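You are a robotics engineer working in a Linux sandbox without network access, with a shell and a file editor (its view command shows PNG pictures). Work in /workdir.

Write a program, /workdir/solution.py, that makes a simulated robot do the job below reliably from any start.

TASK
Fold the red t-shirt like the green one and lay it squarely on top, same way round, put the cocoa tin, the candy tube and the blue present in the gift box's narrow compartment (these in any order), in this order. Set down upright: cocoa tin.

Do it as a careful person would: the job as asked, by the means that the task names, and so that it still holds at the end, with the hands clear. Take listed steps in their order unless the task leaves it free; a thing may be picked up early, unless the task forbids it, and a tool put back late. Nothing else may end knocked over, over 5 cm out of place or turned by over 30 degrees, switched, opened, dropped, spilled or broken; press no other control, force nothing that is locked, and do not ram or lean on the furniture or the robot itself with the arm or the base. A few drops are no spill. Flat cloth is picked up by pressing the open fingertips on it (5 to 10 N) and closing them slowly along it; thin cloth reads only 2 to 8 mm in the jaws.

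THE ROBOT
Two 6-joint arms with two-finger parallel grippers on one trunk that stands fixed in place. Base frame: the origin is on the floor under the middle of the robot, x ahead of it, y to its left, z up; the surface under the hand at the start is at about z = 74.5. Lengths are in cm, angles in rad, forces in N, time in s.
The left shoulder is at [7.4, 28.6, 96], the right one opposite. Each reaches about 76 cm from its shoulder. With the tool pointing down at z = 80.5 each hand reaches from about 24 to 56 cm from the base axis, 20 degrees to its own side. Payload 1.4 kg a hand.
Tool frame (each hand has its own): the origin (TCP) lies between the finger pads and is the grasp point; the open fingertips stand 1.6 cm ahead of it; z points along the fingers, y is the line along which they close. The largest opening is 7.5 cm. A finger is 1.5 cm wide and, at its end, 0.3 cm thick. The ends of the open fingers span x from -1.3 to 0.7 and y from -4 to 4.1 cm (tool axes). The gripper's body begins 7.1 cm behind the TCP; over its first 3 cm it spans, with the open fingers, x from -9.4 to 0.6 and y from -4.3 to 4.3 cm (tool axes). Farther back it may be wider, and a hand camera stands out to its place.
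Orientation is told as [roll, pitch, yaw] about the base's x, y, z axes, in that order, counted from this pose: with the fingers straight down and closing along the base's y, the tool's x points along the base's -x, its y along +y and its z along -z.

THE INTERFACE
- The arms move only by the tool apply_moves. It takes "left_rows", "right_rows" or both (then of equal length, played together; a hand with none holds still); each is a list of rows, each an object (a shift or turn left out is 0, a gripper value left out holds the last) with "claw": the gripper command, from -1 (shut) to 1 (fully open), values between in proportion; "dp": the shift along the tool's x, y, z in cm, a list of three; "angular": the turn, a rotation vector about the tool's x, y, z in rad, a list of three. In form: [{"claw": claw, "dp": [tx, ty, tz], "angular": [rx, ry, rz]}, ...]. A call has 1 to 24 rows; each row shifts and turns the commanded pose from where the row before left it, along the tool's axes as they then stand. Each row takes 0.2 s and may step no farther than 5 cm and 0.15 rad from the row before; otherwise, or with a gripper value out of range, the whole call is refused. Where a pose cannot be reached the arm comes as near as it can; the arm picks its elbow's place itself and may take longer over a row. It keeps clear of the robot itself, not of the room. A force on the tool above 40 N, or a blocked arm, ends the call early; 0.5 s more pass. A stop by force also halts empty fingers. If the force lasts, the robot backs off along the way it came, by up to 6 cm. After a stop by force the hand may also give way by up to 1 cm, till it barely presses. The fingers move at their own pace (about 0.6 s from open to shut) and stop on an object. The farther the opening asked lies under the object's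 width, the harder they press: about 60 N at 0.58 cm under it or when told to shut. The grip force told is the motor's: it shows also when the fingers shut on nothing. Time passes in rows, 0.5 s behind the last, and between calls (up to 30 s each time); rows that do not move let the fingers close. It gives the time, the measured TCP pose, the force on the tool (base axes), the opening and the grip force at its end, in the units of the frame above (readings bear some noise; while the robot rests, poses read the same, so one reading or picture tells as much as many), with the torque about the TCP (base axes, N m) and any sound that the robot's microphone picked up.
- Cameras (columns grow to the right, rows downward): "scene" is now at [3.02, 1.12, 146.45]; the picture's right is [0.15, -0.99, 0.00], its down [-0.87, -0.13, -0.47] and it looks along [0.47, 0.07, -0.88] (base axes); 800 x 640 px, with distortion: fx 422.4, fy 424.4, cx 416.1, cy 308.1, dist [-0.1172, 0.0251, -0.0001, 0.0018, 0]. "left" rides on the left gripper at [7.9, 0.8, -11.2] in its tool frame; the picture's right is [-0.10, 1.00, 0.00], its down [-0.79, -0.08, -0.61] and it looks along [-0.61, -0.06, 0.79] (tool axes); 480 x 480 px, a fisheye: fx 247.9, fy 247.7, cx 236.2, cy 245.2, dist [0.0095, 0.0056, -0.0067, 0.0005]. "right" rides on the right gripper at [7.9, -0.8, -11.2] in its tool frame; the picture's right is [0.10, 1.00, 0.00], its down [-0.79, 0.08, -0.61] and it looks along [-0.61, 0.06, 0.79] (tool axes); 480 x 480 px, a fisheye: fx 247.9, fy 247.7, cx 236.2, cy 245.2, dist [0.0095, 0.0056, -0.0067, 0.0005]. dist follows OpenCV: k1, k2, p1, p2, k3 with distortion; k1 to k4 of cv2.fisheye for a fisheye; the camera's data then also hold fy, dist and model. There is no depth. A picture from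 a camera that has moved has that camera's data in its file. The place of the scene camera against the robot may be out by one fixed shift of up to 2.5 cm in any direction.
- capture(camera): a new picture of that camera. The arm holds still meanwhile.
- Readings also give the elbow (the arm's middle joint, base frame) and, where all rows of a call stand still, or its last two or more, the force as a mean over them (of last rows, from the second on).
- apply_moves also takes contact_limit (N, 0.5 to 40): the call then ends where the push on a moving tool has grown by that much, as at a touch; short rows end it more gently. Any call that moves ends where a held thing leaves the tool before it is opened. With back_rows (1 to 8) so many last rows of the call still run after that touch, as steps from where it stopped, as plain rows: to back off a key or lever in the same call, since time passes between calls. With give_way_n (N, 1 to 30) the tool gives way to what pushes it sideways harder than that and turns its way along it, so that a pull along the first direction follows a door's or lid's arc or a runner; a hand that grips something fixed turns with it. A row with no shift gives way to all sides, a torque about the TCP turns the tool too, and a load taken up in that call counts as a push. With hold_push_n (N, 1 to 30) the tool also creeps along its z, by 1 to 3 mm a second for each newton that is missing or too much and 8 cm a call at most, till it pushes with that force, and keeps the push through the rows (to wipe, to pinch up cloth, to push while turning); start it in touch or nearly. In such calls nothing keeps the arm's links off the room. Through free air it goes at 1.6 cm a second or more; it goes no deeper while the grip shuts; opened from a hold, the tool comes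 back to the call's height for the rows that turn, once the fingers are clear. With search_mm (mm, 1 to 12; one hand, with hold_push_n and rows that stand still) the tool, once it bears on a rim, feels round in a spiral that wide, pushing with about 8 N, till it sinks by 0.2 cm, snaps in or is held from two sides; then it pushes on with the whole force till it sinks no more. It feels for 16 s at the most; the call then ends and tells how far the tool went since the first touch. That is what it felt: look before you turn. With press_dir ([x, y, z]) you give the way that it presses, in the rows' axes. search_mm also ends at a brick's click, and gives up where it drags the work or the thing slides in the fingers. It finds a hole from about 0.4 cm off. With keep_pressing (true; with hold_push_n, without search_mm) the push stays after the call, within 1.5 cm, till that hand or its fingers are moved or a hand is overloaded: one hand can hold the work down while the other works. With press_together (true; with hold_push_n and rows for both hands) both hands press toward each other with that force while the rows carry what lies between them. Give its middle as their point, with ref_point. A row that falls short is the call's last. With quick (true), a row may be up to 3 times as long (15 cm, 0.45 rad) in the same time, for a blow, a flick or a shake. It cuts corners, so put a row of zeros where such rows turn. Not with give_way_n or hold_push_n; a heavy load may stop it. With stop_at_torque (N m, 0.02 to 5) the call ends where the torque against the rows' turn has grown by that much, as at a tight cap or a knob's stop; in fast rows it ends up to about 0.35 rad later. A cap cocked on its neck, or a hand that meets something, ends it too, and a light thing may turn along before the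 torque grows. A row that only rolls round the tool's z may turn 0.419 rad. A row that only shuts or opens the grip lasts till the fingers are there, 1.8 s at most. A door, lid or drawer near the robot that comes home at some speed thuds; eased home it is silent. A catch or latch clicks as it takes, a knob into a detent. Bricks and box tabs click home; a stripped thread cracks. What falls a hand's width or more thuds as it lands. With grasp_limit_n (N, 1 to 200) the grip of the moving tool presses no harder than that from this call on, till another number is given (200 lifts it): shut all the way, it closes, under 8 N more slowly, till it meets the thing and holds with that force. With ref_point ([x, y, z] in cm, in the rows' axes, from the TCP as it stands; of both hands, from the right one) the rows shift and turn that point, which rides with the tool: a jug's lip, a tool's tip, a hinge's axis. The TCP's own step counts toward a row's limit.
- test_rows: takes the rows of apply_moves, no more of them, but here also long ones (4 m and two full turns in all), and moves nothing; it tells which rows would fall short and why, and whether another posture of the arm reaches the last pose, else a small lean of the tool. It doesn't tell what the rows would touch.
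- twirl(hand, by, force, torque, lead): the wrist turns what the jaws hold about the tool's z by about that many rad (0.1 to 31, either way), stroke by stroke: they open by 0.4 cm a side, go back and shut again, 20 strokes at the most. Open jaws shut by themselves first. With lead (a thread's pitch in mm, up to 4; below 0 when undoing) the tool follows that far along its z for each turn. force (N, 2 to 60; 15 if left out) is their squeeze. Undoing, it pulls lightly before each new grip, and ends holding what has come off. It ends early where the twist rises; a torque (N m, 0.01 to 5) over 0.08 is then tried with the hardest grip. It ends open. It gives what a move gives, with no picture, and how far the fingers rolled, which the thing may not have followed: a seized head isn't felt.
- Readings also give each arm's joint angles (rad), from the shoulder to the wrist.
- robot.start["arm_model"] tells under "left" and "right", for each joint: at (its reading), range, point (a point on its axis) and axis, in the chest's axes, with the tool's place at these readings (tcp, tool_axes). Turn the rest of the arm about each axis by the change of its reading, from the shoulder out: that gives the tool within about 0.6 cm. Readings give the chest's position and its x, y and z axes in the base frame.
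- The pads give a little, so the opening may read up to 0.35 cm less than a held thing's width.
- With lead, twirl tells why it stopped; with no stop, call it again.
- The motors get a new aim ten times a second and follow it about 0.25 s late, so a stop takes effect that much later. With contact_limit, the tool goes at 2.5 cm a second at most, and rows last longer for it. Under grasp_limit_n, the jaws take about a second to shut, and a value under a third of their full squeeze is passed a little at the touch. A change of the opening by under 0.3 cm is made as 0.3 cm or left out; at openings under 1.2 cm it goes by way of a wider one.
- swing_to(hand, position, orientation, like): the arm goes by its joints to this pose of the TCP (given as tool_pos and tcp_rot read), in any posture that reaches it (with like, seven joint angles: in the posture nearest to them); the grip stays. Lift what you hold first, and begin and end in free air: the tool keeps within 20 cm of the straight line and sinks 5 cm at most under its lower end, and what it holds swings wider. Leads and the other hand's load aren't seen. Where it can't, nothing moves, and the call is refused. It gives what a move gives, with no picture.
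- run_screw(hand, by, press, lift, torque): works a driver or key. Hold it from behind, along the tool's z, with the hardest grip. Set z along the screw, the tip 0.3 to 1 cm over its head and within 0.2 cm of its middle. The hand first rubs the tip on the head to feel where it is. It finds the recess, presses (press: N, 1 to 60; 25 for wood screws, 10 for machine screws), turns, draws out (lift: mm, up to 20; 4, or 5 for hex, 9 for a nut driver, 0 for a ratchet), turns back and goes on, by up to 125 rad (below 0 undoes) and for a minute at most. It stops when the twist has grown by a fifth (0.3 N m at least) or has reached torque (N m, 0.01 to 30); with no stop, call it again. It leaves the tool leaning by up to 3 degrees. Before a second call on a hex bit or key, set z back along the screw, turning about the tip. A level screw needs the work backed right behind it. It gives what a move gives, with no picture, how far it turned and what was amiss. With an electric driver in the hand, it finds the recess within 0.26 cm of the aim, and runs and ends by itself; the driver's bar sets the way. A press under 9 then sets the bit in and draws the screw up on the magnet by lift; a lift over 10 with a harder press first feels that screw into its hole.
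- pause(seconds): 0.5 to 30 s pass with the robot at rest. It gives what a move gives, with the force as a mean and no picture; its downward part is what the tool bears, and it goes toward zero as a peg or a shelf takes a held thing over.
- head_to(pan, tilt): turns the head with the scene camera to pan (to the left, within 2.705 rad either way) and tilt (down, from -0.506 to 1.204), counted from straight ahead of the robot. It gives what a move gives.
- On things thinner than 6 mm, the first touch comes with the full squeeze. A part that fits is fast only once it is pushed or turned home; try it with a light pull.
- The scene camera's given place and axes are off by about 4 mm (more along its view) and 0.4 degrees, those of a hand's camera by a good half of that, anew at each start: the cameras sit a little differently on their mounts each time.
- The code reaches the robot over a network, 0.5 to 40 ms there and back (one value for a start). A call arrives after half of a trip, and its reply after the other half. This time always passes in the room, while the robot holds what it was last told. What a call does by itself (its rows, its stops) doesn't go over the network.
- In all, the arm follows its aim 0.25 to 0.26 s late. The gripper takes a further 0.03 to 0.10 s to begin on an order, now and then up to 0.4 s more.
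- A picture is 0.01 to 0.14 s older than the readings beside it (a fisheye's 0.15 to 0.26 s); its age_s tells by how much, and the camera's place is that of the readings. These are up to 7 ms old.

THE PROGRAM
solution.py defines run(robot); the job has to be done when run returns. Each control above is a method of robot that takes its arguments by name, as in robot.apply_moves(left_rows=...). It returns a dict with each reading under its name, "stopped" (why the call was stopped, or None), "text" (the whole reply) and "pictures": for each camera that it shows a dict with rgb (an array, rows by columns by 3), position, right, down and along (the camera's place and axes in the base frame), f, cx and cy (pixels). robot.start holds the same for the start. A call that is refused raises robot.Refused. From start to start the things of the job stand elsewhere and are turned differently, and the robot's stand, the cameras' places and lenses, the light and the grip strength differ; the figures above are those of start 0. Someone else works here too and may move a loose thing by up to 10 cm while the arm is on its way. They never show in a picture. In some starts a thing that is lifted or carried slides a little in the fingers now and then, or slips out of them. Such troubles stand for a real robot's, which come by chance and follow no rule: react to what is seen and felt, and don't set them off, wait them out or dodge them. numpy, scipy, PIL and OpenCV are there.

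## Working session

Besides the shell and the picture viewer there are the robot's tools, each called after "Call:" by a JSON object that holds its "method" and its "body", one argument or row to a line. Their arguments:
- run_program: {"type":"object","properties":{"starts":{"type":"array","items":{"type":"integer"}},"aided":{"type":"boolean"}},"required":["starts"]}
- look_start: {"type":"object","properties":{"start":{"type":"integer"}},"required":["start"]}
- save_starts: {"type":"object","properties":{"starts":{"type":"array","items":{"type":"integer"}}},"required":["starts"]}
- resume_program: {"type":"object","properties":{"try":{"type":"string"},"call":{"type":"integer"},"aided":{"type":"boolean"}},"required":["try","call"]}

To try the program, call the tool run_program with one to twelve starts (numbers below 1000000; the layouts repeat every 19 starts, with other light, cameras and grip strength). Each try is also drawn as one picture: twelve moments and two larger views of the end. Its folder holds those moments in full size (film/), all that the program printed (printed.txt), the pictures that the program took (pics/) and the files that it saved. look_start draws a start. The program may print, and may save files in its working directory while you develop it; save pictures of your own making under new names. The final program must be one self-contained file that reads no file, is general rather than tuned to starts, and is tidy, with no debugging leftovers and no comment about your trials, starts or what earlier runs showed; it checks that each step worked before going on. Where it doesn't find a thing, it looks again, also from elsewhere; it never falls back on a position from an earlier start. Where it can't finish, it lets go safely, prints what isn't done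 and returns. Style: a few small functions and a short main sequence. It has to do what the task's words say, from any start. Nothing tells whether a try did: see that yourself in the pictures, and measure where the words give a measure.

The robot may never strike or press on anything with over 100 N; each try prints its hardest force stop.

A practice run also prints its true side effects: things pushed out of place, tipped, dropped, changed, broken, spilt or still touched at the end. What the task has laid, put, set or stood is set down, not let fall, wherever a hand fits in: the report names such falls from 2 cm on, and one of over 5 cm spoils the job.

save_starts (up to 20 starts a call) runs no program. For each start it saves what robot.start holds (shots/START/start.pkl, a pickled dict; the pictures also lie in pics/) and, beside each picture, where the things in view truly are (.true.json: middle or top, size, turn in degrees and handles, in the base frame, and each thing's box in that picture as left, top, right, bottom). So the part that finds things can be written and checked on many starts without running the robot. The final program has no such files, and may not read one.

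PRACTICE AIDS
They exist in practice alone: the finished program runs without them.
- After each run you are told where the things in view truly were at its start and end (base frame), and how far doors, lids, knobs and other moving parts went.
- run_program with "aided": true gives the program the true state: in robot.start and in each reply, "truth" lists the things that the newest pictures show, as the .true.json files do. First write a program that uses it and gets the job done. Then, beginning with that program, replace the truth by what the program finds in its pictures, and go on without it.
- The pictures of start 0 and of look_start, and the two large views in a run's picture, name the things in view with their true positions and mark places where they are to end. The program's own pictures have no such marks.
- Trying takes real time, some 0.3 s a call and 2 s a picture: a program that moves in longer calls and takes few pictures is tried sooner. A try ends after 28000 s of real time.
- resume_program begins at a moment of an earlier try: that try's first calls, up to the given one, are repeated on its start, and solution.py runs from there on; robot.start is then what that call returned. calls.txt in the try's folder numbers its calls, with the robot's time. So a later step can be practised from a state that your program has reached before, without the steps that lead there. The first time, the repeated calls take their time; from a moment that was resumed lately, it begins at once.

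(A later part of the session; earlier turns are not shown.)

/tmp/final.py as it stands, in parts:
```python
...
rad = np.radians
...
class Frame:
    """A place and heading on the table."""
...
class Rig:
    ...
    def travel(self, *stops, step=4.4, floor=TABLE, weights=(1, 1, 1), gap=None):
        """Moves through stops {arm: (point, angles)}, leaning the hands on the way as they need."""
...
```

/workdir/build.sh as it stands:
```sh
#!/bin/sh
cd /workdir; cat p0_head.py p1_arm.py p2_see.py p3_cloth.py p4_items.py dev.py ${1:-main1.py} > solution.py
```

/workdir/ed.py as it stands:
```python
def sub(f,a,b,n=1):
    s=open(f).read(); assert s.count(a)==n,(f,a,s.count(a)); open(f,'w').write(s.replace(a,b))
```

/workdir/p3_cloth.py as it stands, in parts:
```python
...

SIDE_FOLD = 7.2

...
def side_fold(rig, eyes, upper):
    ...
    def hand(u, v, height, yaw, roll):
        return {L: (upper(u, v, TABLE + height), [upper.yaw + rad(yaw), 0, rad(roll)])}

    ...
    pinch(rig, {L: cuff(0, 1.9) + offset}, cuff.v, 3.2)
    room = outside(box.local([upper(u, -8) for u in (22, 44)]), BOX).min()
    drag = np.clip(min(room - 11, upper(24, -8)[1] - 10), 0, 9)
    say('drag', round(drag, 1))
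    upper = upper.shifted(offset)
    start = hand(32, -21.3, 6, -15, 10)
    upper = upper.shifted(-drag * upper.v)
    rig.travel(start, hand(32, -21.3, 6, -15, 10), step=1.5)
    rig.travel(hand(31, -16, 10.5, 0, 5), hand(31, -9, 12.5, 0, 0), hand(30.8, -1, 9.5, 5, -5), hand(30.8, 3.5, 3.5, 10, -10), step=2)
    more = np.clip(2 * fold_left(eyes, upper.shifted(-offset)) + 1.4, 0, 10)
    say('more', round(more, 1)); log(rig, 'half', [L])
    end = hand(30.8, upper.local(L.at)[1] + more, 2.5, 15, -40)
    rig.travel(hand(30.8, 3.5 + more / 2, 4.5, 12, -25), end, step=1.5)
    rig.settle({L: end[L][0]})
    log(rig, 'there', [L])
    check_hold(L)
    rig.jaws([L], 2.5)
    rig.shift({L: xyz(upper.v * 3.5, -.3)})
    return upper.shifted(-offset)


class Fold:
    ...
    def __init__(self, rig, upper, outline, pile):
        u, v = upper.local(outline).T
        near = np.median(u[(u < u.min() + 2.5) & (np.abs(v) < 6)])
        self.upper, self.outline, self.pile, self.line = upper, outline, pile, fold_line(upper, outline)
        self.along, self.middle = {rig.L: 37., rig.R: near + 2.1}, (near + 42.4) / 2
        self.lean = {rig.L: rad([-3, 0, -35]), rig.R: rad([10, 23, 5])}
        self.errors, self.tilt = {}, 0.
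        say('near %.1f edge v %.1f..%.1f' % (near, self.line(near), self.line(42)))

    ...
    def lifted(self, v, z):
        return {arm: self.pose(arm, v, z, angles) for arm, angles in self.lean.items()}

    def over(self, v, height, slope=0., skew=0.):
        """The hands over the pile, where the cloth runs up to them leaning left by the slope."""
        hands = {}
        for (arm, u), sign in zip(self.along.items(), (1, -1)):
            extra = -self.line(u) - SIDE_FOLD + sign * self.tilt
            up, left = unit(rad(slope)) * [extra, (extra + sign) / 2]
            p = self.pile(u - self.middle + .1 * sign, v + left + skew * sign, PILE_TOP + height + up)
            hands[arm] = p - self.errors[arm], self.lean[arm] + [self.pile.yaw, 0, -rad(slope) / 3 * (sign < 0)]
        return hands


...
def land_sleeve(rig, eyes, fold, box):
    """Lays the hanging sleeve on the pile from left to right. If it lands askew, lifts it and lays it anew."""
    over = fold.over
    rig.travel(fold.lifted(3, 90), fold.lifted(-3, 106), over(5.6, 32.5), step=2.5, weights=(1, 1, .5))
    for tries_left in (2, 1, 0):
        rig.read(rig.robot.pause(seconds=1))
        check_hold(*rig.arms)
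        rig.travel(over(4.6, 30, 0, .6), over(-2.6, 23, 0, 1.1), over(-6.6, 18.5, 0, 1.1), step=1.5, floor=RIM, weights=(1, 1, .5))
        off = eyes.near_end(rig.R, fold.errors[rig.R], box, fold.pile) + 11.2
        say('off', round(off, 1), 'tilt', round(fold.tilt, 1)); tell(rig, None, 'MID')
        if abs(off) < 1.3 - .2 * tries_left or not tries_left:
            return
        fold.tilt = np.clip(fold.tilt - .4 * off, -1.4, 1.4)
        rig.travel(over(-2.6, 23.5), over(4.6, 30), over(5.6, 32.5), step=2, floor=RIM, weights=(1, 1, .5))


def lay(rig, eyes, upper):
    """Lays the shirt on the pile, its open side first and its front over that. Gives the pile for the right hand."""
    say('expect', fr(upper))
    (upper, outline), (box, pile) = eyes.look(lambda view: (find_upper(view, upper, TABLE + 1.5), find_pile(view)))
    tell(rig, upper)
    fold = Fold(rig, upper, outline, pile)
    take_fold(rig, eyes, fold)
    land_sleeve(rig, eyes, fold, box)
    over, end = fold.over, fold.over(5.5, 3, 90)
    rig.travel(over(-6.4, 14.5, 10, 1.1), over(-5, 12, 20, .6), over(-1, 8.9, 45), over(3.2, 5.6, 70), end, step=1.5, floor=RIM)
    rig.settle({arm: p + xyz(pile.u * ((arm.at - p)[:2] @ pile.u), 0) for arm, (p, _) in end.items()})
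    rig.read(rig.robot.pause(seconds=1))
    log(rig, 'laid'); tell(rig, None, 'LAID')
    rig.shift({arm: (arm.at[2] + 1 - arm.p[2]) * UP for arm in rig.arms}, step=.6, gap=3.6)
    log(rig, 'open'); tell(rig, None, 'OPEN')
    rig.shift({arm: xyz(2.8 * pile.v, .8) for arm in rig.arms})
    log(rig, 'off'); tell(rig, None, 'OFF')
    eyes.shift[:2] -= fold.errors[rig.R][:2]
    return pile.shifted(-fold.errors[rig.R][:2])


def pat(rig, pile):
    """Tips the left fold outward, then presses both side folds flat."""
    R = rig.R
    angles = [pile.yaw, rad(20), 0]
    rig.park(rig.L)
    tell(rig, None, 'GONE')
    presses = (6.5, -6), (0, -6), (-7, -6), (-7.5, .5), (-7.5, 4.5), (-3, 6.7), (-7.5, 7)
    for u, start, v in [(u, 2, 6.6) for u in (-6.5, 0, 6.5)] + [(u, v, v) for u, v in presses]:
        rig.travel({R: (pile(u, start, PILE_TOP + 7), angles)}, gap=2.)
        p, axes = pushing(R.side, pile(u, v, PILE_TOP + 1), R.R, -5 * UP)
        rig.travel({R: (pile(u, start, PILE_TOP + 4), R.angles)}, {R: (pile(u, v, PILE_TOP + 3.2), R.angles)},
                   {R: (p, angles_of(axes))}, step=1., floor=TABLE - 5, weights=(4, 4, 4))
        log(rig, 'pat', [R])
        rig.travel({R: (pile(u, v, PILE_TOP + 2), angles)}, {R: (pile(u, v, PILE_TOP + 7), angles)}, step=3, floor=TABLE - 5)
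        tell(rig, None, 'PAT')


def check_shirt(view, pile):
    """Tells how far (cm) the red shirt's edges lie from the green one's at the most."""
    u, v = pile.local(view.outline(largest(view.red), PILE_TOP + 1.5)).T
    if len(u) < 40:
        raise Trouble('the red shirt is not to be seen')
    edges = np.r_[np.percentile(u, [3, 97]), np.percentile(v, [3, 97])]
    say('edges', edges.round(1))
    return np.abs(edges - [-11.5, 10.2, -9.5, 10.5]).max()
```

```bash
cd /workdir; python - <<'E'
from ed import sub
f='p3_cloth.py'
sub(f,"SIDE_FOLD = 7.2","SIDE_FOLD = 6.2")
sub(f,"hand(30.8, -1, 9.5, 5, -5), hand(30.8, 3.5, 3.5, 10, -10), step=2)","hand(30.8, -.5, 9.5, 5, -5), hand(30.8, 5, 3.5, 10, -10), step=2)")
sub(f,"hand(30.8, 3.5 + more / 2, 4.5, 12, -25)","hand(30.8, 5 + more / 2, 4.5, 12, -25)")
sub(f,"        self.errors, self.tilt = {}, 0.\n","        self.aim, self.errors, self.tilt = Frame(pile(.2, 0), pile.yaw + TWIST), {}, 0.\n")
sub(f,"p = self.pile(u - self.middle","p = self.aim(u - self.middle")
sub(f,"self.lean[arm] + [self.pile.yaw, 0,","self.lean[arm] + [self.aim.yaw, 0,")
sub(f,"SIDE_FOLD = 6.2","SIDE_FOLD = 6.2\nTWIST = rad(2.5)  # by so much the shirt ends to the right of the heading in which the hands lay it")
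sub(f,"fold.lifted(-3, 106), over(5.6, 32.5), step","fold.lifted(-3, 105), over(7.6, 31.5), step")
sub(f,"rig.travel(over(4.6, 30, 0, .6), over(-2.6, 23, 0, 1.1), over(-6.6, 18.5, 0, 1.1), step","rig.travel(over(6.6, 29, 0, .6), over(-.6, 22, 0, 1.1), over(-5.5, 16.6, 0, 1.1), step")
sub(f,"box, fold.pile) + 11.2","box, fold.aim) + 11.2")
sub(f,"rig.travel(over(-2.6, 23.5), over(4.6, 30), over(5.6, 32.5), step","rig.travel(over(-.6, 22.5), over(6.6, 29), over(7.6, 31.5), step")
sub(f,"fold.over(5.5, 3, 90)","fold.over(4.5, 3, 90)")
sub(f,"over(-6.4, 14.5, 10, 1.1), over(-5, 12, 20, .6), over(-1, 8.9, 45), over(3.2, 5.6, 70), end","over(-5.4, 12.7, 10, 1.1), over(-4.3, 10.5, 20, .6), over(-1, 7.8, 45), over(2.5, 5.1, 70), end")
sub(f,"presses = (6.5, -6), (0, -6), (-7, -6), (-7.5, .5), (-7.5, 4.5), (-3, 6.7), (-7.5, 7)","presses = (6.5, -5.2), (0, -5.2), (-7, -5.4), (-7.5, 0), (-7.5, 3.5), (-3, 5.7), (-7.5, 5.8)")
sub(f,"[(u, 2, 6.6) for u in","[(u, 1.2, 5.7) for u in")
sub(f,"[-11.5, 10.2, -9.5, 10.5]","[-11.2, 10.4, -9.2, 9.4]")
E
grep -n "def near_end" -A14 p2_see.py; ./build.sh main5.py; timeout 500 python fake.py 14 16 2>&1 | tail -8
```

```text
243:    def near_end(self, arm, error, box, pile):
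244-        """The least u at which the red shirt touches the pile, seen from a hand with that error."""
245-        view = self.view(arm.side).hide_hand(arm)
246-        fix = fix_hand(arm, view, view.rims(), lambda points: off_rims(box.local(points + error[:2])), RIM, .7, .35)
247-        shift, turn = fix or (np.zeros(3), np.eye(3))
248-        eye = arm.at + xyz(error, 0) + shift + turn @ (view.eye - arm.at)
249-        u, v = pile.local(hit(eye, view.border(largest(view.red)) @ turn.T, PILE_TOP + 1)).T
250-        u = np.sort(u[(np.abs(u) < 16) & (np.abs(v) < 14)])
251-        if len(u) < 40:
252-            raise Trouble('the red shirt does not hang over the green one')
253-        return u[5]
254-
255-
256-def fix_hand(arm, view, rays, distances, z, doubt, least=.5):
257-    """The shift and turn of the hand from its reading by which its rays meet the level z at distance zero."""
Not done: the gifts
14
   t=148
Not done: the gifts
16
   t=148
```

Call:
{"method": "run_program", "body": {
  "starts": [90,92,87,88,79,85,91,83,82,80,93,76],
  "aided": true
}}

```text
start 90: the program ran to its end; ended at 217 s after 143 calls; force stops 0; side effects: none; picture: runs/047_start90/film.png
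truly, at the start (base frame, cm): red t-shirt middle [54.1, 32.3, 74.7], its own corners (two of the hem, then the upper outer ends) [[30.1, 16.9, 74.7], [31.9, 50.1, 74.7], [66.9, 56.8, 74.8], [64.2, 6.4, 74.8]], the middle of its top edge [74.4, 31.2, 74.7], 100% lying open; cocoa tin middle [53.6, -35.0, 77.5], turned 94.0 degrees; gift box's narrow compartment top [68.0, -10.5, 74.9], turned -83.0 degrees; candy tube middle [29.4, -20.3, 78.2], turned 56.0 degrees; blue present middle [31.1, -31.9, 76.3], turned -124.0 degrees; folded green t-shirt middle [50.0, -12.7, 75.9], turned -84.0 degrees; flat gift box middle [54.9, -12.1, 76.0], turned -83.0 degrees
truly, at the end (base frame, cm): red t-shirt middle [47.7, -11.4, 78.3], its own corners (two of the hem, then the upper outer ends) [[52.4, -5.6, 78.6], [56.1, -13.8, 77.1], [46.7, -8.9, 77.1], [52.5, -13.7, 78.0]], the middle of its top edge [58.1, -10.6, 77.1], 27% lying open; cocoa tin middle [53.6, -35.0, 77.5], turned 94.0 degrees; gift box's narrow compartment top [68.0, -10.5, 74.9], turned -83.0 degrees; candy tube middle [29.4, -20.3, 78.2], turned 56.0 degrees; blue present middle [31.1, -31.9, 76.3], turned -124.0 degrees
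Not done: the gifts

start 92: the program ran to its end; ended at 207 s after 136 calls; force stops 0; side effects: none; picture: runs/047_start92/film.png
truly, at the start (base frame, cm): red t-shirt middle [53.6, 21.2, 74.7], its own corners (two of the hem, then the upper outer ends) [[32.2, 2.3, 74.7], [28.9, 35.4, 74.7], [62.5, 47.4, 74.8], [67.5, -2.8, 74.8]], the middle of its top edge [73.8, 23.2, 74.7], 100% lying open; cocoa tin middle [33.8, -44.0, 77.5], turned 58.0 degrees; gift box's narrow compartment top [65.6, -24.5, 74.9], turned -104.0 degrees; candy tube middle [56.2, -45.7, 78.2], turned -141.0 degrees; blue present middle [43.4, -45.0, 76.3], turned -163.0 degrees; folded green t-shirt middle [47.9, -20.2, 75.9], turned -104.0 degrees; flat gift box middle [52.7, -21.4, 76.0], turned -104.0 degrees
truly, at the end (base frame, cm): red t-shirt middle [47.8, -19.8, 78.3], its own corners (two of the hem, then the upper outer ends) [[57.1, -17.2, 77.7], [53.2, -23.4, 78.4], [52.1, -18.1, 77.1], [48.6, -23.4, 78.0]], the middle of its top edge [58.0, -21.7, 77.4], 27% lying open; cocoa tin middle [33.8, -44.0, 77.5], turned 58.0 degrees; gift box's narrow compartment top [65.6, -24.5, 74.9], turned -104.0 degrees; candy tube middle [56.2, -45.7, 78.2], turned -141.0 degrees; blue present middle [43.4, -45.0, 76.3], turned -163.0 degrees; folded green t-shirt middle [47.9, -20.2, 75.9], turned -104.0 degrees
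Not done: the gifts

start 87: the program ran to its end; ended at 225 s after 144 calls; force stops 0; side effects: none; picture: runs/047_start87/film.png
truly, at the start (base frame, cm): red t-shirt middle [47.8, 33.8, 74.7], its own corners (two of the hem, then the upper outer ends) [[23.4, 19.2, 74.7], [26.1, 52.3, 74.7], [61.3, 58.0, 74.8], [57.2, 7.8, 74.8]], the middle of its top edge [68.0, 32.2, 74.7], 100% lying open; cocoa tin middle [25.0, -34.4, 77.5], turned 103.0 degrees; gift box's narrow compartment top [56.3, -12.6, 74.9], turned -97.0 degrees; candy tube middle [32.9, -34.2, 78.2], turned -83.0 degrees; blue present middle [53.6, -36.7, 76.3], turned -22.0 degrees; folded green t-shirt middle [38.3, -10.5, 75.9], turned -97.0 degrees; flat gift box middle [43.2, -11.0, 76.0], turned -97.0 degrees
truly, at the end (base frame, cm): red t-shirt middle [37.3, -9.3, 78.2], its own corners (two of the hem, then the upper outer ends) [[47.3, -4.0, 78.7], [46.1, -12.9, 77.1], [39.9, -6.1, 77.1], [40.6, -13.9, 78.2]], the middle of its top edge [47.5, -10.0, 77.4], 26% lying open; cocoa tin middle [25.0, -34.4, 77.5], turned 103.0 degrees; gift box's narrow compartment top [56.3, -12.6, 74.9], turned -97.0 degrees; candy tube middle [32.9, -34.2, 78.2], turned -83.0 degrees; blue present middle [53.6, -36.7, 76.3], turned -22.0 degrees; folded green t-shirt middle [38.3, -10.5, 75.9], turned -97.0 degrees; flat gift box middle [43.2, -11.0, 76.0], turned -97.0 degrees
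Not done: the gifts

start 88: the program ran to its end; ended at 211 s after 137 calls; force stops 0; side effects: none; picture: runs/047_start88/film.png
truly, at the start (base frame, cm): red t-shirt middle [57.6, 34.0, 74.7], its own corners (two of the hem, then the upper outer ends) [[33.2, 19.3, 74.7], [35.8, 52.5, 74.7], [71.0, 58.3, 74.8], [67.1, 8.0, 74.8]], the middle of its top edge [77.8, 32.5, 74.7], 100% lying open; cocoa tin middle [33.1, -38.5, 77.5], turned 88.0 degrees; gift box's narrow compartment top [66.2, -15.6, 74.9], turned -79.0 degrees; candy tube middle [39.5, -41.2, 78.2], turned 111.0 degrees; blue present middle [53.7, -40.6, 76.3], turned 122.0 degrees; folded green t-shirt middle [48.4, -19.1, 75.9], turned -79.0 degrees; flat gift box middle [53.2, -18.1, 76.0], turned -79.0 degrees
truly, at the end (base frame, cm): red t-shirt middle [47.7, -17.6, 78.3], its own corners (two of the hem, then the upper outer ends) [[57.0, -14.9, 77.4], [56.0, -19.2, 77.1], [46.1, -13.2, 77.1], [54.9, -21.7, 77.5]], the middle of its top edge [58.1, -16.0, 77.5], 25% lying open; cocoa tin middle [33.1, -38.5, 77.5], turned 88.0 degrees; gift box's narrow compartment top [66.2, -15.6, 74.9], turned -79.0 degrees; candy tube middle [39.5, -41.2, 78.2], turned 111.0 degrees; blue present middle [53.7, -40.6, 76.3], turned 122.0 degrees; folded green t-shirt middle [48.4, -19.1, 75.9], turned -79.0 degrees
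Not done: the gifts

start 79: the program ran to its end; ended at 198 s after 131 calls; force stops 0; side effects: none; picture: runs/047_start79/film.png
truly, at the start (base frame, cm): red t-shirt middle [54.9, 36.4, 74.7], its own corners (two of the hem, then the upper outer ends) [[33.8, 17.2, 74.7], [30.0, 50.3, 74.7], [63.5, 62.7, 74.8], [69.2, 12.6, 74.8]], the middle of its top edge [75.1, 38.7, 74.7], 100% lying open; cocoa tin middle [51.3, -30.1, 77.5], turned 14.0 degrees; gift box's narrow compartment top [59.5, -9.4, 74.9], turned -91.0 degrees; candy tube middle [27.5, -27.6, 78.2], turned -157.0 degrees; blue present middle [37.7, -34.1, 76.3], turned -26.0 degrees; folded green t-shirt middle [41.4, -9.1, 75.9], turned -91.0 degrees; flat gift box middle [46.3, -9.2, 76.0], turned -91.0 degrees
truly, at the end (base frame, cm): red t-shirt middle [40.5, -8.8, 78.3], its own corners (two of the hem, then the upper outer ends) [[48.2, -2.4, 78.0], [48.1, -11.9, 78.5], [43.5, -4.3, 77.1], [42.8, -11.3, 78.4]], the middle of its top edge [51.2, -9.1, 77.4], 26% lying open; cocoa tin middle [51.3, -30.1, 77.5], turned 14.0 degrees; gift box's narrow compartment top [59.5, -9.4, 74.9], turned -91.0 degrees; candy tube middle [27.5, -27.6, 78.2], turned -157.0 degrees; blue present middle [37.7, -34.1, 76.3], turned -26.0 degrees; folded green t-shirt middle [41.4, -9.1, 75.9], turned -91.0 degrees
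Not done: the gifts

start 85: the program ran to its end; ended at 205 s after 133 calls; force stops 0; side effects: none; picture: runs/047_start85/film.png
truly, at the start (base frame, cm): red t-shirt middle [52.1, 31.6, 74.7], its own corners (two of the hem, then the upper outer ends) [[31.5, 11.9, 74.7], [26.9, 44.9, 74.7], [60.0, 58.1, 74.8], [66.9, 8.2, 74.8]], the middle of its top edge [72.2, 34.4, 74.7], 100% lying open; cocoa tin middle [33.7, -32.9, 77.5], turned -52.0 degrees; gift box's narrow compartment top [64.0, -11.3, 74.9], turned -95.0 degrees; candy tube middle [54.4, -32.6, 78.2], turned 80.0 degrees; blue present middle [47.0, -31.7, 76.3], turned 43.0 degrees; folded green t-shirt middle [45.9, -9.7, 75.9], turned -96.0 degrees; flat gift box middle [50.8, -10.1, 76.0], turned -95.0 degrees
truly, at the end (base frame, cm): red t-shirt middle [44.9, -9.9, 78.2], its own corners (two of the hem, then the upper outer ends) [[53.9, -9.0, 78.0], [55.2, -11.7, 77.1], [47.2, -3.8, 77.1], [48.5, -9.9, 77.5]], the middle of its top edge [55.5, -10.5, 78.0], 24% lying open; cocoa tin middle [33.7, -32.9, 77.5], turned -52.0 degrees; gift box's narrow compartment top [64.0, -11.3, 74.9], turned -95.0 degrees; candy tube middle [54.4, -32.6, 78.2], turned 80.0 degrees; blue present middle [47.0, -31.7, 76.3], turned 43.0 degrees
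Not done: the gifts

start 91: the program ran to its end; ended at 197 s after 133 calls; force stops 0; side effects: none; picture: runs/047_start91/film.png
truly, at the start (base frame, cm): red t-shirt middle [52.0, 33.0, 74.7], its own corners (two of the hem, then the upper outer ends) [[26.9, 19.5, 74.7], [31.2, 52.5, 74.7], [66.6, 56.6, 74.8], [60.1, 6.5, 74.8]], the middle of its top edge [72.1, 30.4, 74.7], 100% lying open; cocoa tin middle [50.7, -32.7, 77.5], turned -89.0 degrees; gift box's narrow compartment top [60.1, -13.5, 74.9], turned -89.0 degrees; candy tube middle [39.4, -33.3, 78.2], turned 152.0 degrees; blue present middle [30.5, -30.9, 76.3], turned 41.0 degrees; folded green t-shirt middle [42.0, -13.7, 75.9], turned -90.0 degrees; flat gift box middle [46.9, -13.6, 76.0], turned -89.0 degrees
truly, at the end (base frame, cm): red t-shirt middle [40.5, -13.0, 78.4], its own corners (two of the hem, then the upper outer ends) [[48.7, -8.8, 78.4], [49.5, -11.7, 77.3], [43.3, -9.6, 77.1], [42.8, -15.6, 78.5]], the middle of its top edge [51.0, -12.5, 77.8], 24% lying open; cocoa tin middle [50.7, -32.7, 77.5], turned -89.0 degrees; gift box's narrow compartment top [60.1, -13.5, 74.9], turned -89.0 degrees; candy tube middle [39.4, -33.3, 78.2], turned 152.0 degrees; blue present middle [30.5, -30.9, 76.3], turned 41.0 degrees; folded green t-shirt middle [42.0, -13.7, 75.9], turned -90.0 degrees; flat gift box middle [46.9, -13.6, 76.0], turned -89.0 degrees
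Not done: the gifts

start 83: the program ran to its end; ended at 216 s after 143 calls; force stops 0; side effects: none; picture: runs/047_start83/film.png
truly, at the start (base frame, cm): red t-shirt middle [47.9, 31.0, 74.7], its own corners (two of the hem, then the upper outer ends) [[22.7, 17.7, 74.7], [27.2, 50.7, 74.7], [62.7, 54.5, 74.8], [55.9, 4.5, 74.8]], the middle of its top edge [68.0, 28.3, 74.7], 100% lying open; cocoa tin middle [24.0, -39.3, 77.5], turned 88.0 degrees; gift box's narrow compartment top [54.0, -17.9, 74.9], turned -87.0 degrees; candy tube middle [39.7, -40.9, 78.2], turned 132.0 degrees; blue present middle [48.9, -38.9, 76.3], turned -140.0 degrees; folded green t-shirt middle [35.8, -19.1, 75.9], turned -87.0 degrees; flat gift box middle [40.7, -18.7, 76.0], turned -87.0 degrees
truly, at the end (base frame, cm): red t-shirt middle [34.5, -18.4, 78.2], its own corners (two of the hem, then the upper outer ends) [[41.3, -13.8, 78.0], [45.0, -18.3, 77.6], [35.0, -13.1, 77.1], [37.3, -21.2, 77.8]], the middle of its top edge [45.5, -18.3, 77.7], 26% lying open; cocoa tin middle [24.0, -39.3, 77.5], turned 88.0 degrees; gift box's narrow compartment top [54.0, -17.9, 74.9], turned -87.0 degrees; candy tube middle [39.7, -40.9, 78.2], turned 132.0 degrees; blue present middle [48.9, -38.9, 76.3], turned -140.0 degrees; folded green t-shirt middle [35.9, -19.0, 75.9], turned -87.0 degrees; flat gift box middle [40.7, -18.7, 76.0], turned -87.0 degrees
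Not done: the gifts

start 82: the program ran to its end; ended at 211 s after 136 calls; force stops 0; side effects: none; picture: runs/047_start82/film.png
truly, at the start (base frame, cm): red t-shirt middle [48.3, 29.6, 74.7], its own corners (two of the hem, then the upper outer ends) [[22.6, 17.3, 74.7], [28.5, 50.1, 74.7], [64.1, 52.4, 74.8], [55.1, 2.7, 74.8]], the middle of its top edge [68.3, 26.0, 74.7], 100% lying open; cocoa tin middle [29.7, -40.2, 77.5], turned 3.0 degrees; gift box's narrow compartment top [55.5, -14.9, 74.9], turned -95.0 degrees; candy tube middle [35.6, -32.3, 78.2], turned 63.0 degrees; blue present middle [51.0, -41.0, 76.3], turned -109.0 degrees; folded green t-shirt middle [37.4, -13.3, 75.9], turned -96.0 degrees; flat gift box middle [42.3, -13.7, 76.0], turned -95.0 degrees
truly, at the end (base frame, cm): red t-shirt middle [36.0, -12.8, 78.2], its own corners (two of the hem, then the upper outer ends) [[45.1, -10.8, 77.9], [45.7, -14.9, 77.1], [37.2, -7.8, 77.1], [35.6, -15.4, 77.8]], the middle of its top edge [46.6, -14.9, 78.2], 26% lying open; cocoa tin middle [29.7, -40.2, 77.5], turned 3.0 degrees; gift box's narrow compartment top [55.5, -14.9, 74.9], turned -95.0 degrees; candy tube middle [35.6, -32.3, 78.2], turned 63.0 degrees; blue present middle [51.0, -41.0, 76.3], turned -109.0 degrees; folded green t-shirt middle [37.4, -13.3, 75.9], turned -96.0 degrees; flat gift box middle [42.3, -13.7, 76.0], turned -95.0 degrees
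Not done: the gifts

start 80: the program ran to its end; ended at 206 s after 136 calls; force stops 0; side effects: none; picture: runs/047_start80/film.png
truly, at the start (base frame, cm): red t-shirt middle [50.6, 29.2, 74.7], its own corners (two of the hem, then the upper outer ends) [[24.0, 18.9, 74.7], [32.3, 51.1, 74.7], [68.0, 50.8, 74.8], [55.4, 2.0, 74.8]], the middle of its top edge [70.2, 24.2, 74.7], 100% lying open; cocoa tin middle [32.0, -35.2, 77.5], turned -40.0 degrees; gift box's narrow compartment top [57.0, -12.5, 74.9], turned -83.0 degrees; candy tube middle [55.7, -35.7, 78.2], turned 23.0 degrees; blue present middle [40.7, -33.5, 76.3], turned 26.0 degrees; folded green t-shirt middle [39.0, -14.7, 75.9], turned -84.0 degrees; flat gift box middle [43.9, -14.0, 76.0], turned -83.0 degrees
truly, at the end (base frame, cm): red t-shirt middle [38.0, -12.9, 78.3], its own corners (two of the hem, then the upper outer ends) [[41.9, -5.2, 78.2], [43.7, -13.3, 78.2], [38.6, -8.8, 77.1], [42.6, -16.2, 78.3]], the middle of its top edge [48.5, -11.6, 77.1], 27% lying open; cocoa tin middle [32.0, -35.2, 77.5], turned -40.0 degrees; gift box's narrow compartment top [57.0, -12.5, 74.9], turned -83.0 degrees; candy tube middle [55.7, -35.7, 78.2], turned 23.0 degrees; blue present middle [40.7, -33.5, 76.3], turned 26.0 degrees; folded green t-shirt middle [39.0, -14.7, 75.9], turned -84.0 degrees; flat gift box middle [43.9, -14.0, 76.0], turned -83.0 degrees
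Not done: the gifts

start 93: the program ran to its end; ended at 215 s after 147 calls; force stops 0; side effects: none; picture: runs/047_start93/film.png
truly, at the start (base frame, cm): red t-shirt middle [55.4, 35.1, 74.7], its own corners (two of the hem, then the upper outer ends) [[33.5, 16.9, 74.7], [31.1, 50.1, 74.7], [65.1, 61.1, 74.8], [68.7, 10.8, 74.8]], the middle of its top edge [75.6, 36.6, 74.7], 100% lying open; cocoa tin middle [42.6, -30.1, 77.5], turned 56.0 degrees; gift box's narrow compartment top [59.6, -12.2, 74.9], turned -92.0 degrees; candy tube middle [54.2, -30.5, 78.2], turned -54.0 degrees; blue present middle [31.0, -30.8, 76.3], turned -25.0 degrees; folded green t-shirt middle [41.5, -11.6, 75.9], turned -92.0 degrees; flat gift box middle [46.4, -11.7, 76.0], turned -92.0 degrees
truly, at the end (base frame, cm): red t-shirt middle [40.2, -11.0, 78.3], its own corners (two of the hem, then the upper outer ends) [[43.9, -6.8, 79.6], [49.7, -12.7, 77.1], [39.8, -5.5, 77.1], [39.4, -13.4, 77.4]], the middle of its top edge [50.3, -13.2, 77.6], 25% lying open; cocoa tin middle [42.6, -30.1, 77.5], turned 56.0 degrees; gift box's narrow compartment top [59.6, -12.2, 74.9], turned -92.0 degrees; candy tube middle [54.2, -30.5, 78.2], turned -54.0 degrees; blue present middle [31.0, -30.8, 76.3], turned -25.0 degrees; folded green t-shirt middle [41.4, -11.6, 75.9], turned -92.0 degrees
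Not done: the gifts

start 76: the program ran to its end; ended at 206 s after 134 calls; force stops 0; side effects: none; picture: runs/047_start76/film.png
truly, at the start (base frame, cm): red t-shirt middle [45.0, 32.1, 74.7], its own corners (two of the hem, then the upper outer ends) [[21.6, 15.8, 74.7], [22.1, 49.1, 74.7], [56.9, 57.1, 74.8], [56.1, 6.7, 74.8]], the middle of its top edge [65.3, 31.8, 74.7], 100% lying open; cocoa tin middle [37.2, -37.6, 77.5], turned -13.0 degrees; gift box's narrow compartment top [61.1, -13.6, 74.9], turned -89.0 degrees; candy tube middle [28.7, -40.2, 78.2], turned 169.0 degrees; blue present middle [52.3, -39.6, 76.3], turned -17.0 degrees; folded green t-shirt middle [42.9, -13.9, 75.9], turned -89.0 degrees; flat gift box middle [47.8, -13.8, 76.0], turned -89.0 degrees
truly, at the end (base frame, cm): red t-shirt middle [41.4, -14.0, 78.3], its own corners (two of the hem, then the upper outer ends) [[49.3, -11.4, 77.7], [52.9, -14.1, 77.7], [43.3, -7.9, 77.1], [43.2, -16.2, 78.9]], the middle of its top edge [52.2, -13.9, 78.5], 24% lying open; cocoa tin middle [37.2, -37.6, 77.5], turned -13.0 degrees; gift box's narrow compartment top [61.1, -13.6, 74.9], turned -89.0 degrees; candy tube middle [28.7, -40.2, 78.2], turned 169.0 degrees; blue present middle [52.3, -39.6, 76.3], turned -17.0 degrees; folded green t-shirt middle [42.9, -13.9, 75.9], turned -89.0 degrees; flat gift box middle [47.8, -13.8, 76.0], turned -89.0 degrees
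Not done: the gifts
```

```bash
cd /workdir; python sum.py 047 | cut -c1-150; python ext.py -v 047; python fin.py v/f.png 6 10 79 $(ls -d runs/047_* | sort -t t -k3 -n)
```

```text
 76 -11.2,  7.5 -11.3, -7.8   8.4, -8.7   8.6,  7.6 n  9.3,-0.2 80.9 | 21.7 -5.7..-5.7 | 0.22, 0.31 0.22 0.7 0.7
 79 -10.4,  8.3 -10.1, -8.1   9.7, -7.8  10.1,  7.9 n  9.8, 0.2 80.3 | 21.1 -5.5..-6.4 | 0.24, 0.22 0.19 0.74 0.65
 80 -11.2,  7.3 -11.3, -5.1   8.9, -7.5  10.2, 10.8 n  9.8, 2.1 80.4 | 20.3 -5.4..-6.4 | 0.25, 0.15 0.25 0.78 0.75
 82 -10.1,  9.1 -10.8, -8.2   8.2, -9.4   8.8,  7.9 n  9.3,-0.6 80.2 | 22.0 -6.6..-6.6 | 0.19, 0.26 0.22 0.83 0.77
 83 -11.4,  8.1 -10.3, -8.1   9.6, -7.9   8.6,  9.2 n  9.6, 0.2 80.1 | 21.4 -7.3..-6.6 | 0.22, 0.22 0.22 0.76 0.68
 85 -10.8,  6.4 -10.5, -8.4   9.9, -8.4   8.4,  8.6 n  9.6, 0.2 80.7 | 21.3 -5.9..-5.7 | 0.23, 0.22 0.16 0.76 0.68
 87 -10.6,  7.7 -11.8, -7.5   6.3, -8.5   8.9, 10.1 n  9.1, 1.6 80.2 | 21.0 -6.3..-6.3 | 0.23, 0.26 0.2 0.75 0.61 LAPSE [('right', "row 1 (row 1: the 
 88  -8.1,  9.1 -12.9, -3.4   8.0, -7.5  11.0,  9.8 n 10.1, 1.2 80.7 | 21.1 -6.0..-6.0 | 0.18, 0.2 0.22 0.83 0.73
 90  -8.8,  9.8 -13.9, -5.7   6.8, -7.7   9.9,  8.1 n  8.3, 1.2 80.8 | 21.1 -6.8..-6.2 | 0.16, 0.2 0.23 0.74 0.82 LAPSE [('right', "row 1 (row 1: the 
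 91 -11.0,  7.3 -11.4, -7.8   9.0, -6.7   8.4,  8.9 n  9.0, 1.2 80.6 | 20.9 -5.9..-6.3 | 0.22, 0.2 0.24 0.86 0.66 LAPSE [('right', "row 1 (row 1: the 
 92  -9.3,  8.4  -9.8, -7.7   8.9, -9.8  10.2,  8.6 n 10.2, 1.0 80.7 | 21.1 -5.9..-6.4 | 0.23, 0.21 0.18 0.88 0.69
 93  -8.9,  9.3 -11.6, -7.4   8.3, -9.1  10.4,  5.1 n  9.0,-1.3 80.8 | 22.3 -6.3..-6.6 | 0.23, 0.23 0.21 0.78 0.29 0.23 0.44 RETRY pinch RETRY pinch
    -10.5   8.2 -11.3  -7.8   8.7  -8.2   9.4   8.6   9.4   0.6  80.7
      1.1   1.0   1.1   1.5   1.1   0.9   0.9   1.4   0.5   0.9   0.3
  76 -11.5  11.3  -9.0   8.1  22.8  17.1  -8.7   7.8  -2.3  -1.5  -1.2  16.8   9.2
  79 -11.0  11.1  -9.3   8.9  22.2  18.1  -9.1   8.7  -2.5  -1.2  -1.8  18.1   9.5
  80 -11.8  10.9  -7.9  11.0  22.6  18.9  -7.7  10.2   0.7   7.9   1.6  18.6   9.0
  82 -11.7  10.5  -9.4   9.5  22.2  18.9  -9.2   8.9  -1.4  -5.5  -1.2  18.7   9.3
  83 -11.6  11.2  -8.5   9.7  22.8  18.3  -8.2   9.5   2.0   0.7   1.4  18.1   9.4
  85 -11.0  11.6  -9.4   8.8  22.6  18.2  -9.2   7.9   1.3   6.0   5.1  17.4   9.4
  87 -12.1  11.3  -8.7  10.2  23.5  18.9  -8.4   9.8  -0.7   5.9  -0.7  18.9   8.9
  88 -13.0  11.8  -7.9  10.1  24.8  18.0  -7.2   9.7  -7.6   3.0  -6.5  18.3   8.4
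  90 -13.9  10.7  -8.9  10.8  24.7  19.6  -8.6  10.5  -1.2  -2.5 -10.4  20.4   8.8
  91 -11.9  10.2  -8.6   9.3  22.1  17.9  -7.5   8.9   7.4   3.5   4.0  17.1   9.3
  92 -10.5  11.5 -10.4   9.3  22.0  19.6  -9.8   9.1  -5.8  -0.0  -2.5  19.5   9.4
  93 -12.6  10.5  -9.3  10.3  23.1  19.5  -8.9   9.2  -2.6  -8.0  -3.0  19.0   8.6
047   umin  umax  vmin  vmax   len   wid  Rmid  Lmid  Rang  Lang  rect rectw fill
     -11.9  11.1  -8.9   9.7  22.9  18.6  -8.6   9.2  -1.0   0.7  -1.3  18.4   9.1
       0.9   0.5   0.6   0.8   0.9   0.8   0.7   0.8   3.7   4.6   4.1   1.0   0.3
```

View /workdir/v/f.png

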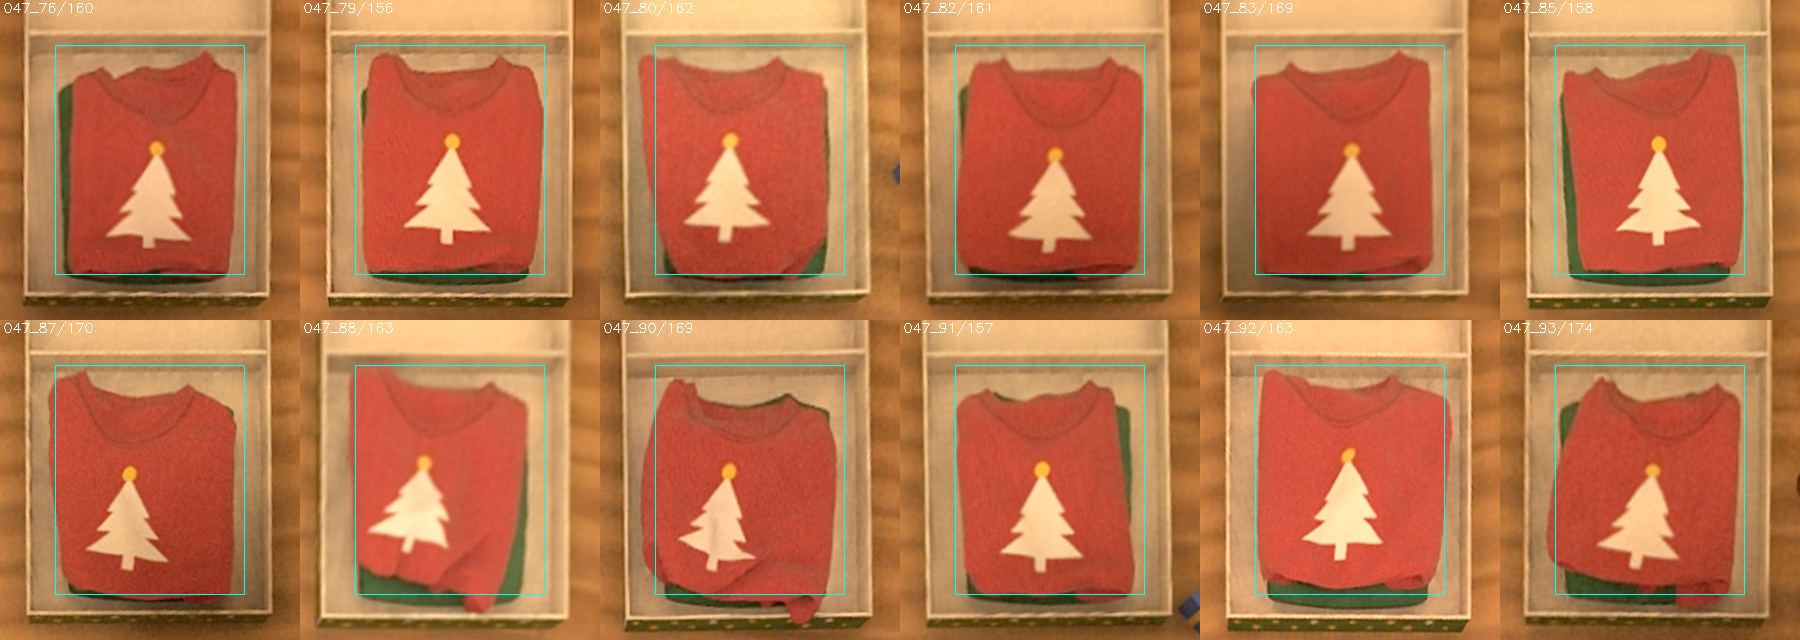

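```bash
cd /workdir; for n in 76 79 80 82 83 85 87 88 90 91 92 93; do echo -n "$n: "; grep "^off .* tilt" runs/047_start$n/log.txt | tr '\n' ';'; grep "TRUE MID" runs/047_start$n/log.txt | sed 's/.*corners//; s/own.*//' | tr '\n' ';' ; echo; done; for n in 88 90; do grep -A60 "^expect" runs/047_start$n/log.txt | grep -v "PAT\|^pat" | cut -c1-200; done
```

```text
76: off -0.2 tilt 0.0; [[11.3, -3.3], [-7.9, 2.2], [-10.4, -7.8], [11.3, -7.1]] ;
79: off 0.6 tilt 0.0; [[11.4, -2.4], [-9.7, -1.9], [-10.6, -8.0], [12.0, -5.7]] ;
80: off -2.3 tilt 0.0;off -1.0 tilt 0.9; [[-3.7, 6.8], [-13.3, -4.4], [9.2, -6.4], [12.2, -4.5]] ; [[-0.9, 6.2], [-11.9, -4.7], [-7.2, -8.3], [12.0, -4.4]] ;
82: off -0.5 tilt 0.0; [[-1.9, 5.8], [-11.4, -3.2], [5.9, -9.2], [11.9, -5.2]] ;
83: off -1.5 tilt 0.0;off -0.0 tilt 0.6; [[-3.4, 6.6], [-12.0, -6.0], [7.1, -7.6], [11.7, -4.8]] ; [[-1.8, 6.6], [-11.0, -2.4], [-8.0, -8.2], [11.9, -4.6]] ;
85: off -1.3 tilt 0.0;off 0.4 tilt 0.5; [[-0.3, 6.4], [-9.3, 1.7], [-11.0, -7.3], [11.3, -5.0]] ; [[0.6, 5.9], [-10.5, -1.9], [-11.0, -7.3], [12.0, -5.6]] ;
87: off -3.4 tilt 0.0;off -1.1 tilt 1.4; [[-3.8, 5.6], [-14.3, -5.6], [5.4, -7.4], [11.2, -3.4]] ; [[-8.8, -0.2], [-11.6, -8.2], [11.1, -5.5], [8.2, -0.5]] ;
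88: off -1.0 tilt 0.0;off -0.0 tilt 0.4; [[-4.5, 6.1], [-12.5, -1.4], [10.2, -6.1], [12.2, -2.2]] ; [[-2.5, 6.6], [-11.8, -1.0], [5.9, -7.5], [12.5, -2.1]] ;
90: off -4.5 tilt 0.0;off -3.4 tilt 1.4;off -3.2 tilt 1.4; [[-8.3, 5.5], [-16.3, -4.5], [6.8, -7.3], [11.6, -4.8]] ; [[-3.1, 3.7], [-14.4, -4.7], [5.5, -9.2], [11.7, -4.5]] ; [[-4.0, 4.3], [-13.9, -5.6], [4.4, -8.7], [11.5, -4.4]] ;
91: off -0.6 tilt 0.0; [[7.8, 0.9], [-11.1, -2.4], [-11.8, -7.7], [11.2, -6.4]] ;
92: off 1.7 tilt 0.0;off 0.8 tilt -0.7; [[4.0, 4.7], [-9.0, -3.4], [-8.3, -8.7], [13.2, -6.3]] ; [[-6.8, -0.9], [-8.9, -9.0], [12.6, -6.7], [11.1, -2.0]] ;
93: off 0.2 tilt 0.0; [[-2.8, 6.6], [-10.9, -1.9], [9.2, -6.8], [12.0, -3.8]] ;
expect (13.8 16.5 4°)
place (13.0 18.0 4°) 1.0
place (13.4 17.6 5°) 1.0
place (48.4 -19.3 11°) 1.0
box [ 53.14 -17.99   0.18] 0.49
TRUE  corners [[34.3, 25.2], [24.3, 20.4], [21.2, -5.4], [44.2, -5.5]] own [[39.8, 0.4], [40.0, 13.0], [34.3, 25.2], [33.9, 10.5]] neck [42.8 -0.1] top 78.9
near 21.1 edge v -6.0..-6.0
fix left [-0.5  0.4 -1. ] [ 5. -1.  0.] 1.0 241
fix left [-0.1  0.4 -0.1] [ 0.  4. -1.] 1.0 288
down    t=98 l [50.9 14.8 75. ] d[-0.9  0.4 -2.2] a[5. 5. 6.] F[-2.  1.  4.] w 5.82
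   off [array([ 0.1, -0. ])]
shut    t=101 l [50.8 16.5 75.2] d[-1.   1.5 -2.3] a[5. 5. 5.] F[ 5. -3.  9.] w 0.84
   off [array([ 0.2, -1.3])]
   widths [0.83]
fix right [-0.4 -0.4 -0.1] [-2. -2.  1.] 1.0 214
corner 21.7 -2.3
down    t=119 r [37.5 17.5 75.5] d[-2.  -2.9 -4.2] a[17. 36.  8.] F[-2. -3.  7.] w 5.54
   off [array([0., 0.])]
shut    t=122 r [37.4 19.2 75.7] d[-2.1 -1.9 -4.3] a[17. 35.  6.] F[-3. -7.  9.] w 0.73
   off [array([ 0.2, -1.1])]
   widths [0.73]
fix right [-0.6 -0.9  0.8] [ 5. -0.  1.] 0.81 202
off -1.0 tilt 0.0
TRUE MID g(48.4 -19.1 11°) corners [[-4.5, 6.1], [-12.5, -1.4], [10.2, -6.1], [12.2, -2.2]] own [[8.3, -3.4], [6.5, -2.3], [-3.4, 5.6], [3.4, -3.9]] neck [10.2 -4.8] top 96.3
fix right [-0.3  0.5 -0.3] [-0. -1.  1.] 0.8 203
off -0.0 tilt 0.4
TRUE MID g(48.4 -19.1 11°) corners [[-2.5, 6.6], [-11.8, -1.0], [5.9, -7.5], [12.5, -2.1]] own [[8.6, -3.3], [7.3, -2.2], [-1.4, 6.0], [4.5, -4.0]] neck [10.6 -4.8] top 95.9
laid    t=152 l [ 53.4 -13.5  81.4] d[-0.1  0.6 -1.5] a[ 11.   2. -51.] F[-2.  2.  1.] w 0.78 | r [ 40.5 -17.2  80. ] d[-0.7  0.5 -0.4] a[ 29.  34. -23.] F[-2. -2.  3.] w 0.64
TRUE LAID g(48.4 -19.1 11°) corners [[13.0, 5.0], [-7.3, 5.6], [-12.4, -3.9], [7.6, -8.1]] own [[9.3, 2.7], [7.3, -1.5], [-1.4, 6.1], [5.9, -3.8]] neck [10.9  0.3] top 82.3
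open    t=153 l [ 53.1 -13.   81.5] d[0.2 0.1 0.9] a[ 12.   0. -50.] F[-4.  2.  0.] w 3.58 | r [ 39.7 -17.5  79.8] d[0.2 0.9 1.2] a[ 30.  31. -23.] F[ 1.  0. -3.] w 3.64
TRUE OPEN g(48.4 -19.1 11°) corners [[10.9, 8.7], [-7.6, 6.6], [-12.4, -3.9], [7.6, -8.1]] own [[9.2, 2.5], [7.3, -1.5], [-1.4, 6.1], [5.9, -3.8]] neck [10.7  0.4] top 81.9
off     t=154 l [52.8 -9.9 81.4] d[ 0.  -0.2  1.8] a[ 14.  -1. -48.] F[ 6. -4. -1.] w 3.58 | r [ 39.1 -14.3  80.8] d[0.2 0.4 1. ] a[ 31.  31. -22.] F[-1. -1. -1.] w 3.64
TRUE OFF g(48.4 -19.1 11°) corners [[10.8, 9.8], [-8.6, 7.2], [-12.4, -3.9], [7.7, -7.7]] own [[9.1, 2.4], [7.3, -1.5], [-1.4, 6.1], [5.9, -3.8]] neck [10.2  1.1] top 82.4
TRUE GONE g(48.4 -19.1 11°) corners [[10.8, 9.8], [-8.6, 7.2], [-12.4, -3.9], [7.7, -7.7]] own [[9.1, 2.4], [7.3, -1.5], [-1.4, 6.1], [5.9, -3.8]] neck [10.2  1.1] top 82.4
edges [-12.6  11.4  -7.3  10.1]
box [ 53.58 -17.59   0.18] 0.67
TRUE END g(48.4 -19.1 11°) corners [[11.0, 9.8], [-8.1, 9.1], [-12.9, -3.4], [8.0, -7.5]] own [[9.2, 2.5], [7.4, -1.5], [-1.1, 6.2], [5.9, -3.8]] neck [10.1  1.2] top 80.7
expect (15.8 11.9 15°)
place (14.9 12.5 16°) 1.0
place (15.0 12.3 16°) 1.0
place (50.0 -13.3 7°) 1.0
box [ 54.85 -12.5    0.12] 0.69
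TRUE  corners [[34.8, 25.5], [24.7, 20.8], [21.6, -5.3], [44.6, -4.8]] own [[35.6, -3.7], [42.8, 13.6], [34.8, 25.5], [34.3, 8.5]] neck [43.2  0.2] top 79.4
near 21.1 edge v -6.8..-6.2
fix left [ 0.   0.1 -0.5] [ 4. -3. -1.] 1.0 236
fix left [ 0.2 -0.3  0.3] [ 3.  2. -3.] 0.97 341
down    t=94 l [52.2 17.4 75.3] d[-1.4  0.6 -3.4] a[17.  8.  5.] F[-2.  1.  8.] w 5.81
   off [array([ 0.2, -0. ])]
shut    t=97 l [51.7 19.2 75.4] d[-1.7  1.3 -3.5] a[16.  8.  5.] F[ 4. -3. 12.] w 0.74
   off [array([ 0.6, -1. ])]
   widths [0.74]
fix right [-0.1 -1.8 -0.4] [-4.  0.  1.] 1.0 209
corner 22.3 -0.3
down    t=114 r [38.9 19.9 76.2] d[-2.4 -3.7 -6. ] a[29. 40.  6.] F[-3. -6. 11.] w 5.50
   off [array([0.2, 0.8])]
shut    t=117 r [38.8 21.5 76.3] d[-3.  -2.8 -6.1] a[28. 40.  4.] F[-3. -6.  9.] w 0.82
   off [array([ 0.9, -0.3])]
   widths [0.82]
fix right [-1.2 -0.6  0.5] [ 2. -0.  2.] 0.59 214
off -4.5 tilt 0.0
TRUE MID g(50.0 -12.7 6°) corners [[-8.3, 5.5], [-16.3, -4.5], [6.8, -7.3], [11.6, -4.8]] own [[3.6, -5.4], [2.8, -1.2], [-7.1, 5.1], [1.1, -2.4]] neck [ 8.2 -5.5] top 96.2
fix right [-0.6 -0.4  0.5] [2. 2. 2.] 0.68 203
off -3.4 tilt 1.4
TRUE MID g(50.0 -12.7 6°) corners [[-3.1, 3.7], [-14.4, -4.7], [5.5, -9.2], [11.7, -4.5]] own [[3.7, -5.3], [5.1, -1.0], [-2.2, 3.0], [2.9, -2.9]] neck [ 8.3 -4.9] top 95.2
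fix right [-0.9 -0.2  0.3] [1. 1. 2.] 0.66 212
off -3.2 tilt 1.4
TRUE MID g(50.0 -12.7 6°) corners [[-4.0, 4.3], [-13.9, -5.6], [4.4, -8.7], [11.5, -4.4]] own [[3.7, -5.3], [5.8, -1.7], [-2.9, 3.8], [3.1, -3.1]] neck [ 7.9 -4.1] top 95.4
laid    t=157 l [54.  -7.2 81.1] d[ 0.5  1.  -2. ] a[  7.   3. -47.] F[-1. -2.  2.] w 0.66 | r [41.4 -9.4 80.4] d[-0.1  0.  -0.5] a[ 27.  36. -23.] F[-1. -2.  2.] w 0.70
TRUE LAID g(50.0 -12.7 6°) corners [[-9.5, 6.3], [-13.9, -5.8], [7.4, -9.2], [9.8, 5.6]] own [[3.0, 4.6], [5.8, -1.8], [-2.9, 3.8], [2.3, -2.0]] neck [ 8.4 -1.3] top 82.5
open    t=158 l [53.9 -6.4 81.1] d[0.6 0.2 1. ] a[  8.   1. -47.] F[-2.  1. -1.] w 3.55 | r [41.  -9.9 80.3] d[0.3 0.5 1. ] a[ 28.  34. -23.] F[-2. -1. -1.] w 3.63
TRUE OPEN g(50.0 -12.7 6°) corners [[-9.5, 6.8], [-13.9, -5.9], [7.4, -9.3], [9.7, 5.6]] own [[2.9, 5.0], [5.9, -1.8], [-2.9, 3.8], [2.3, -2.2]] neck [ 8.4 -1.3] top 82.4
off     t=159 l [53.8 -3.5 80.9] d[0.4 0.1 1.9] a[ 10.  -0. -45.] F[ 6. -2. -1.] w 3.55 | r [41.2 -6.5 82.5] d[-0.3 -0.1 -0.3] a[ 28.  36. -23.] F[-1. -2.  1.] w 3.63
TRUE OFF g(50.0 -12.7 6°) corners [[-9.4, 7.0], [-13.9, -5.9], [7.5, -8.9], [9.8, 6.4]] own [[3.1, 5.2], [5.9, -1.8], [-2.9, 3.8], [2.3, -2.1]] neck [ 8.6 -0.8] top 82.4
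TRUE GONE g(50.0 -12.7 6°) corners [[-9.4, 7.1], [-13.9, -5.9], [7.5, -8.8], [9.8, 6.4]] own [[3.1, 5.3], [5.9, -1.8], [-2.9, 3.8], [2.3, -2.1]] neck [ 8.6 -0.8] top 82.4
edges [-13.6   9.9  -8.4  11. ]
box [ 54.86 -10.72   0.12] 0.81
TRUE END g(50.0 -12.7 6°) corners [[-8.8, 9.8], [-13.9, -5.7], [6.8, -7.7], [9.9, 8.1]] own [[3.1, 6.8], [6.0, -1.7], [-2.9, 4.1], [2.4, -1.3]] neck [8.3 1.2] top 80.8
```

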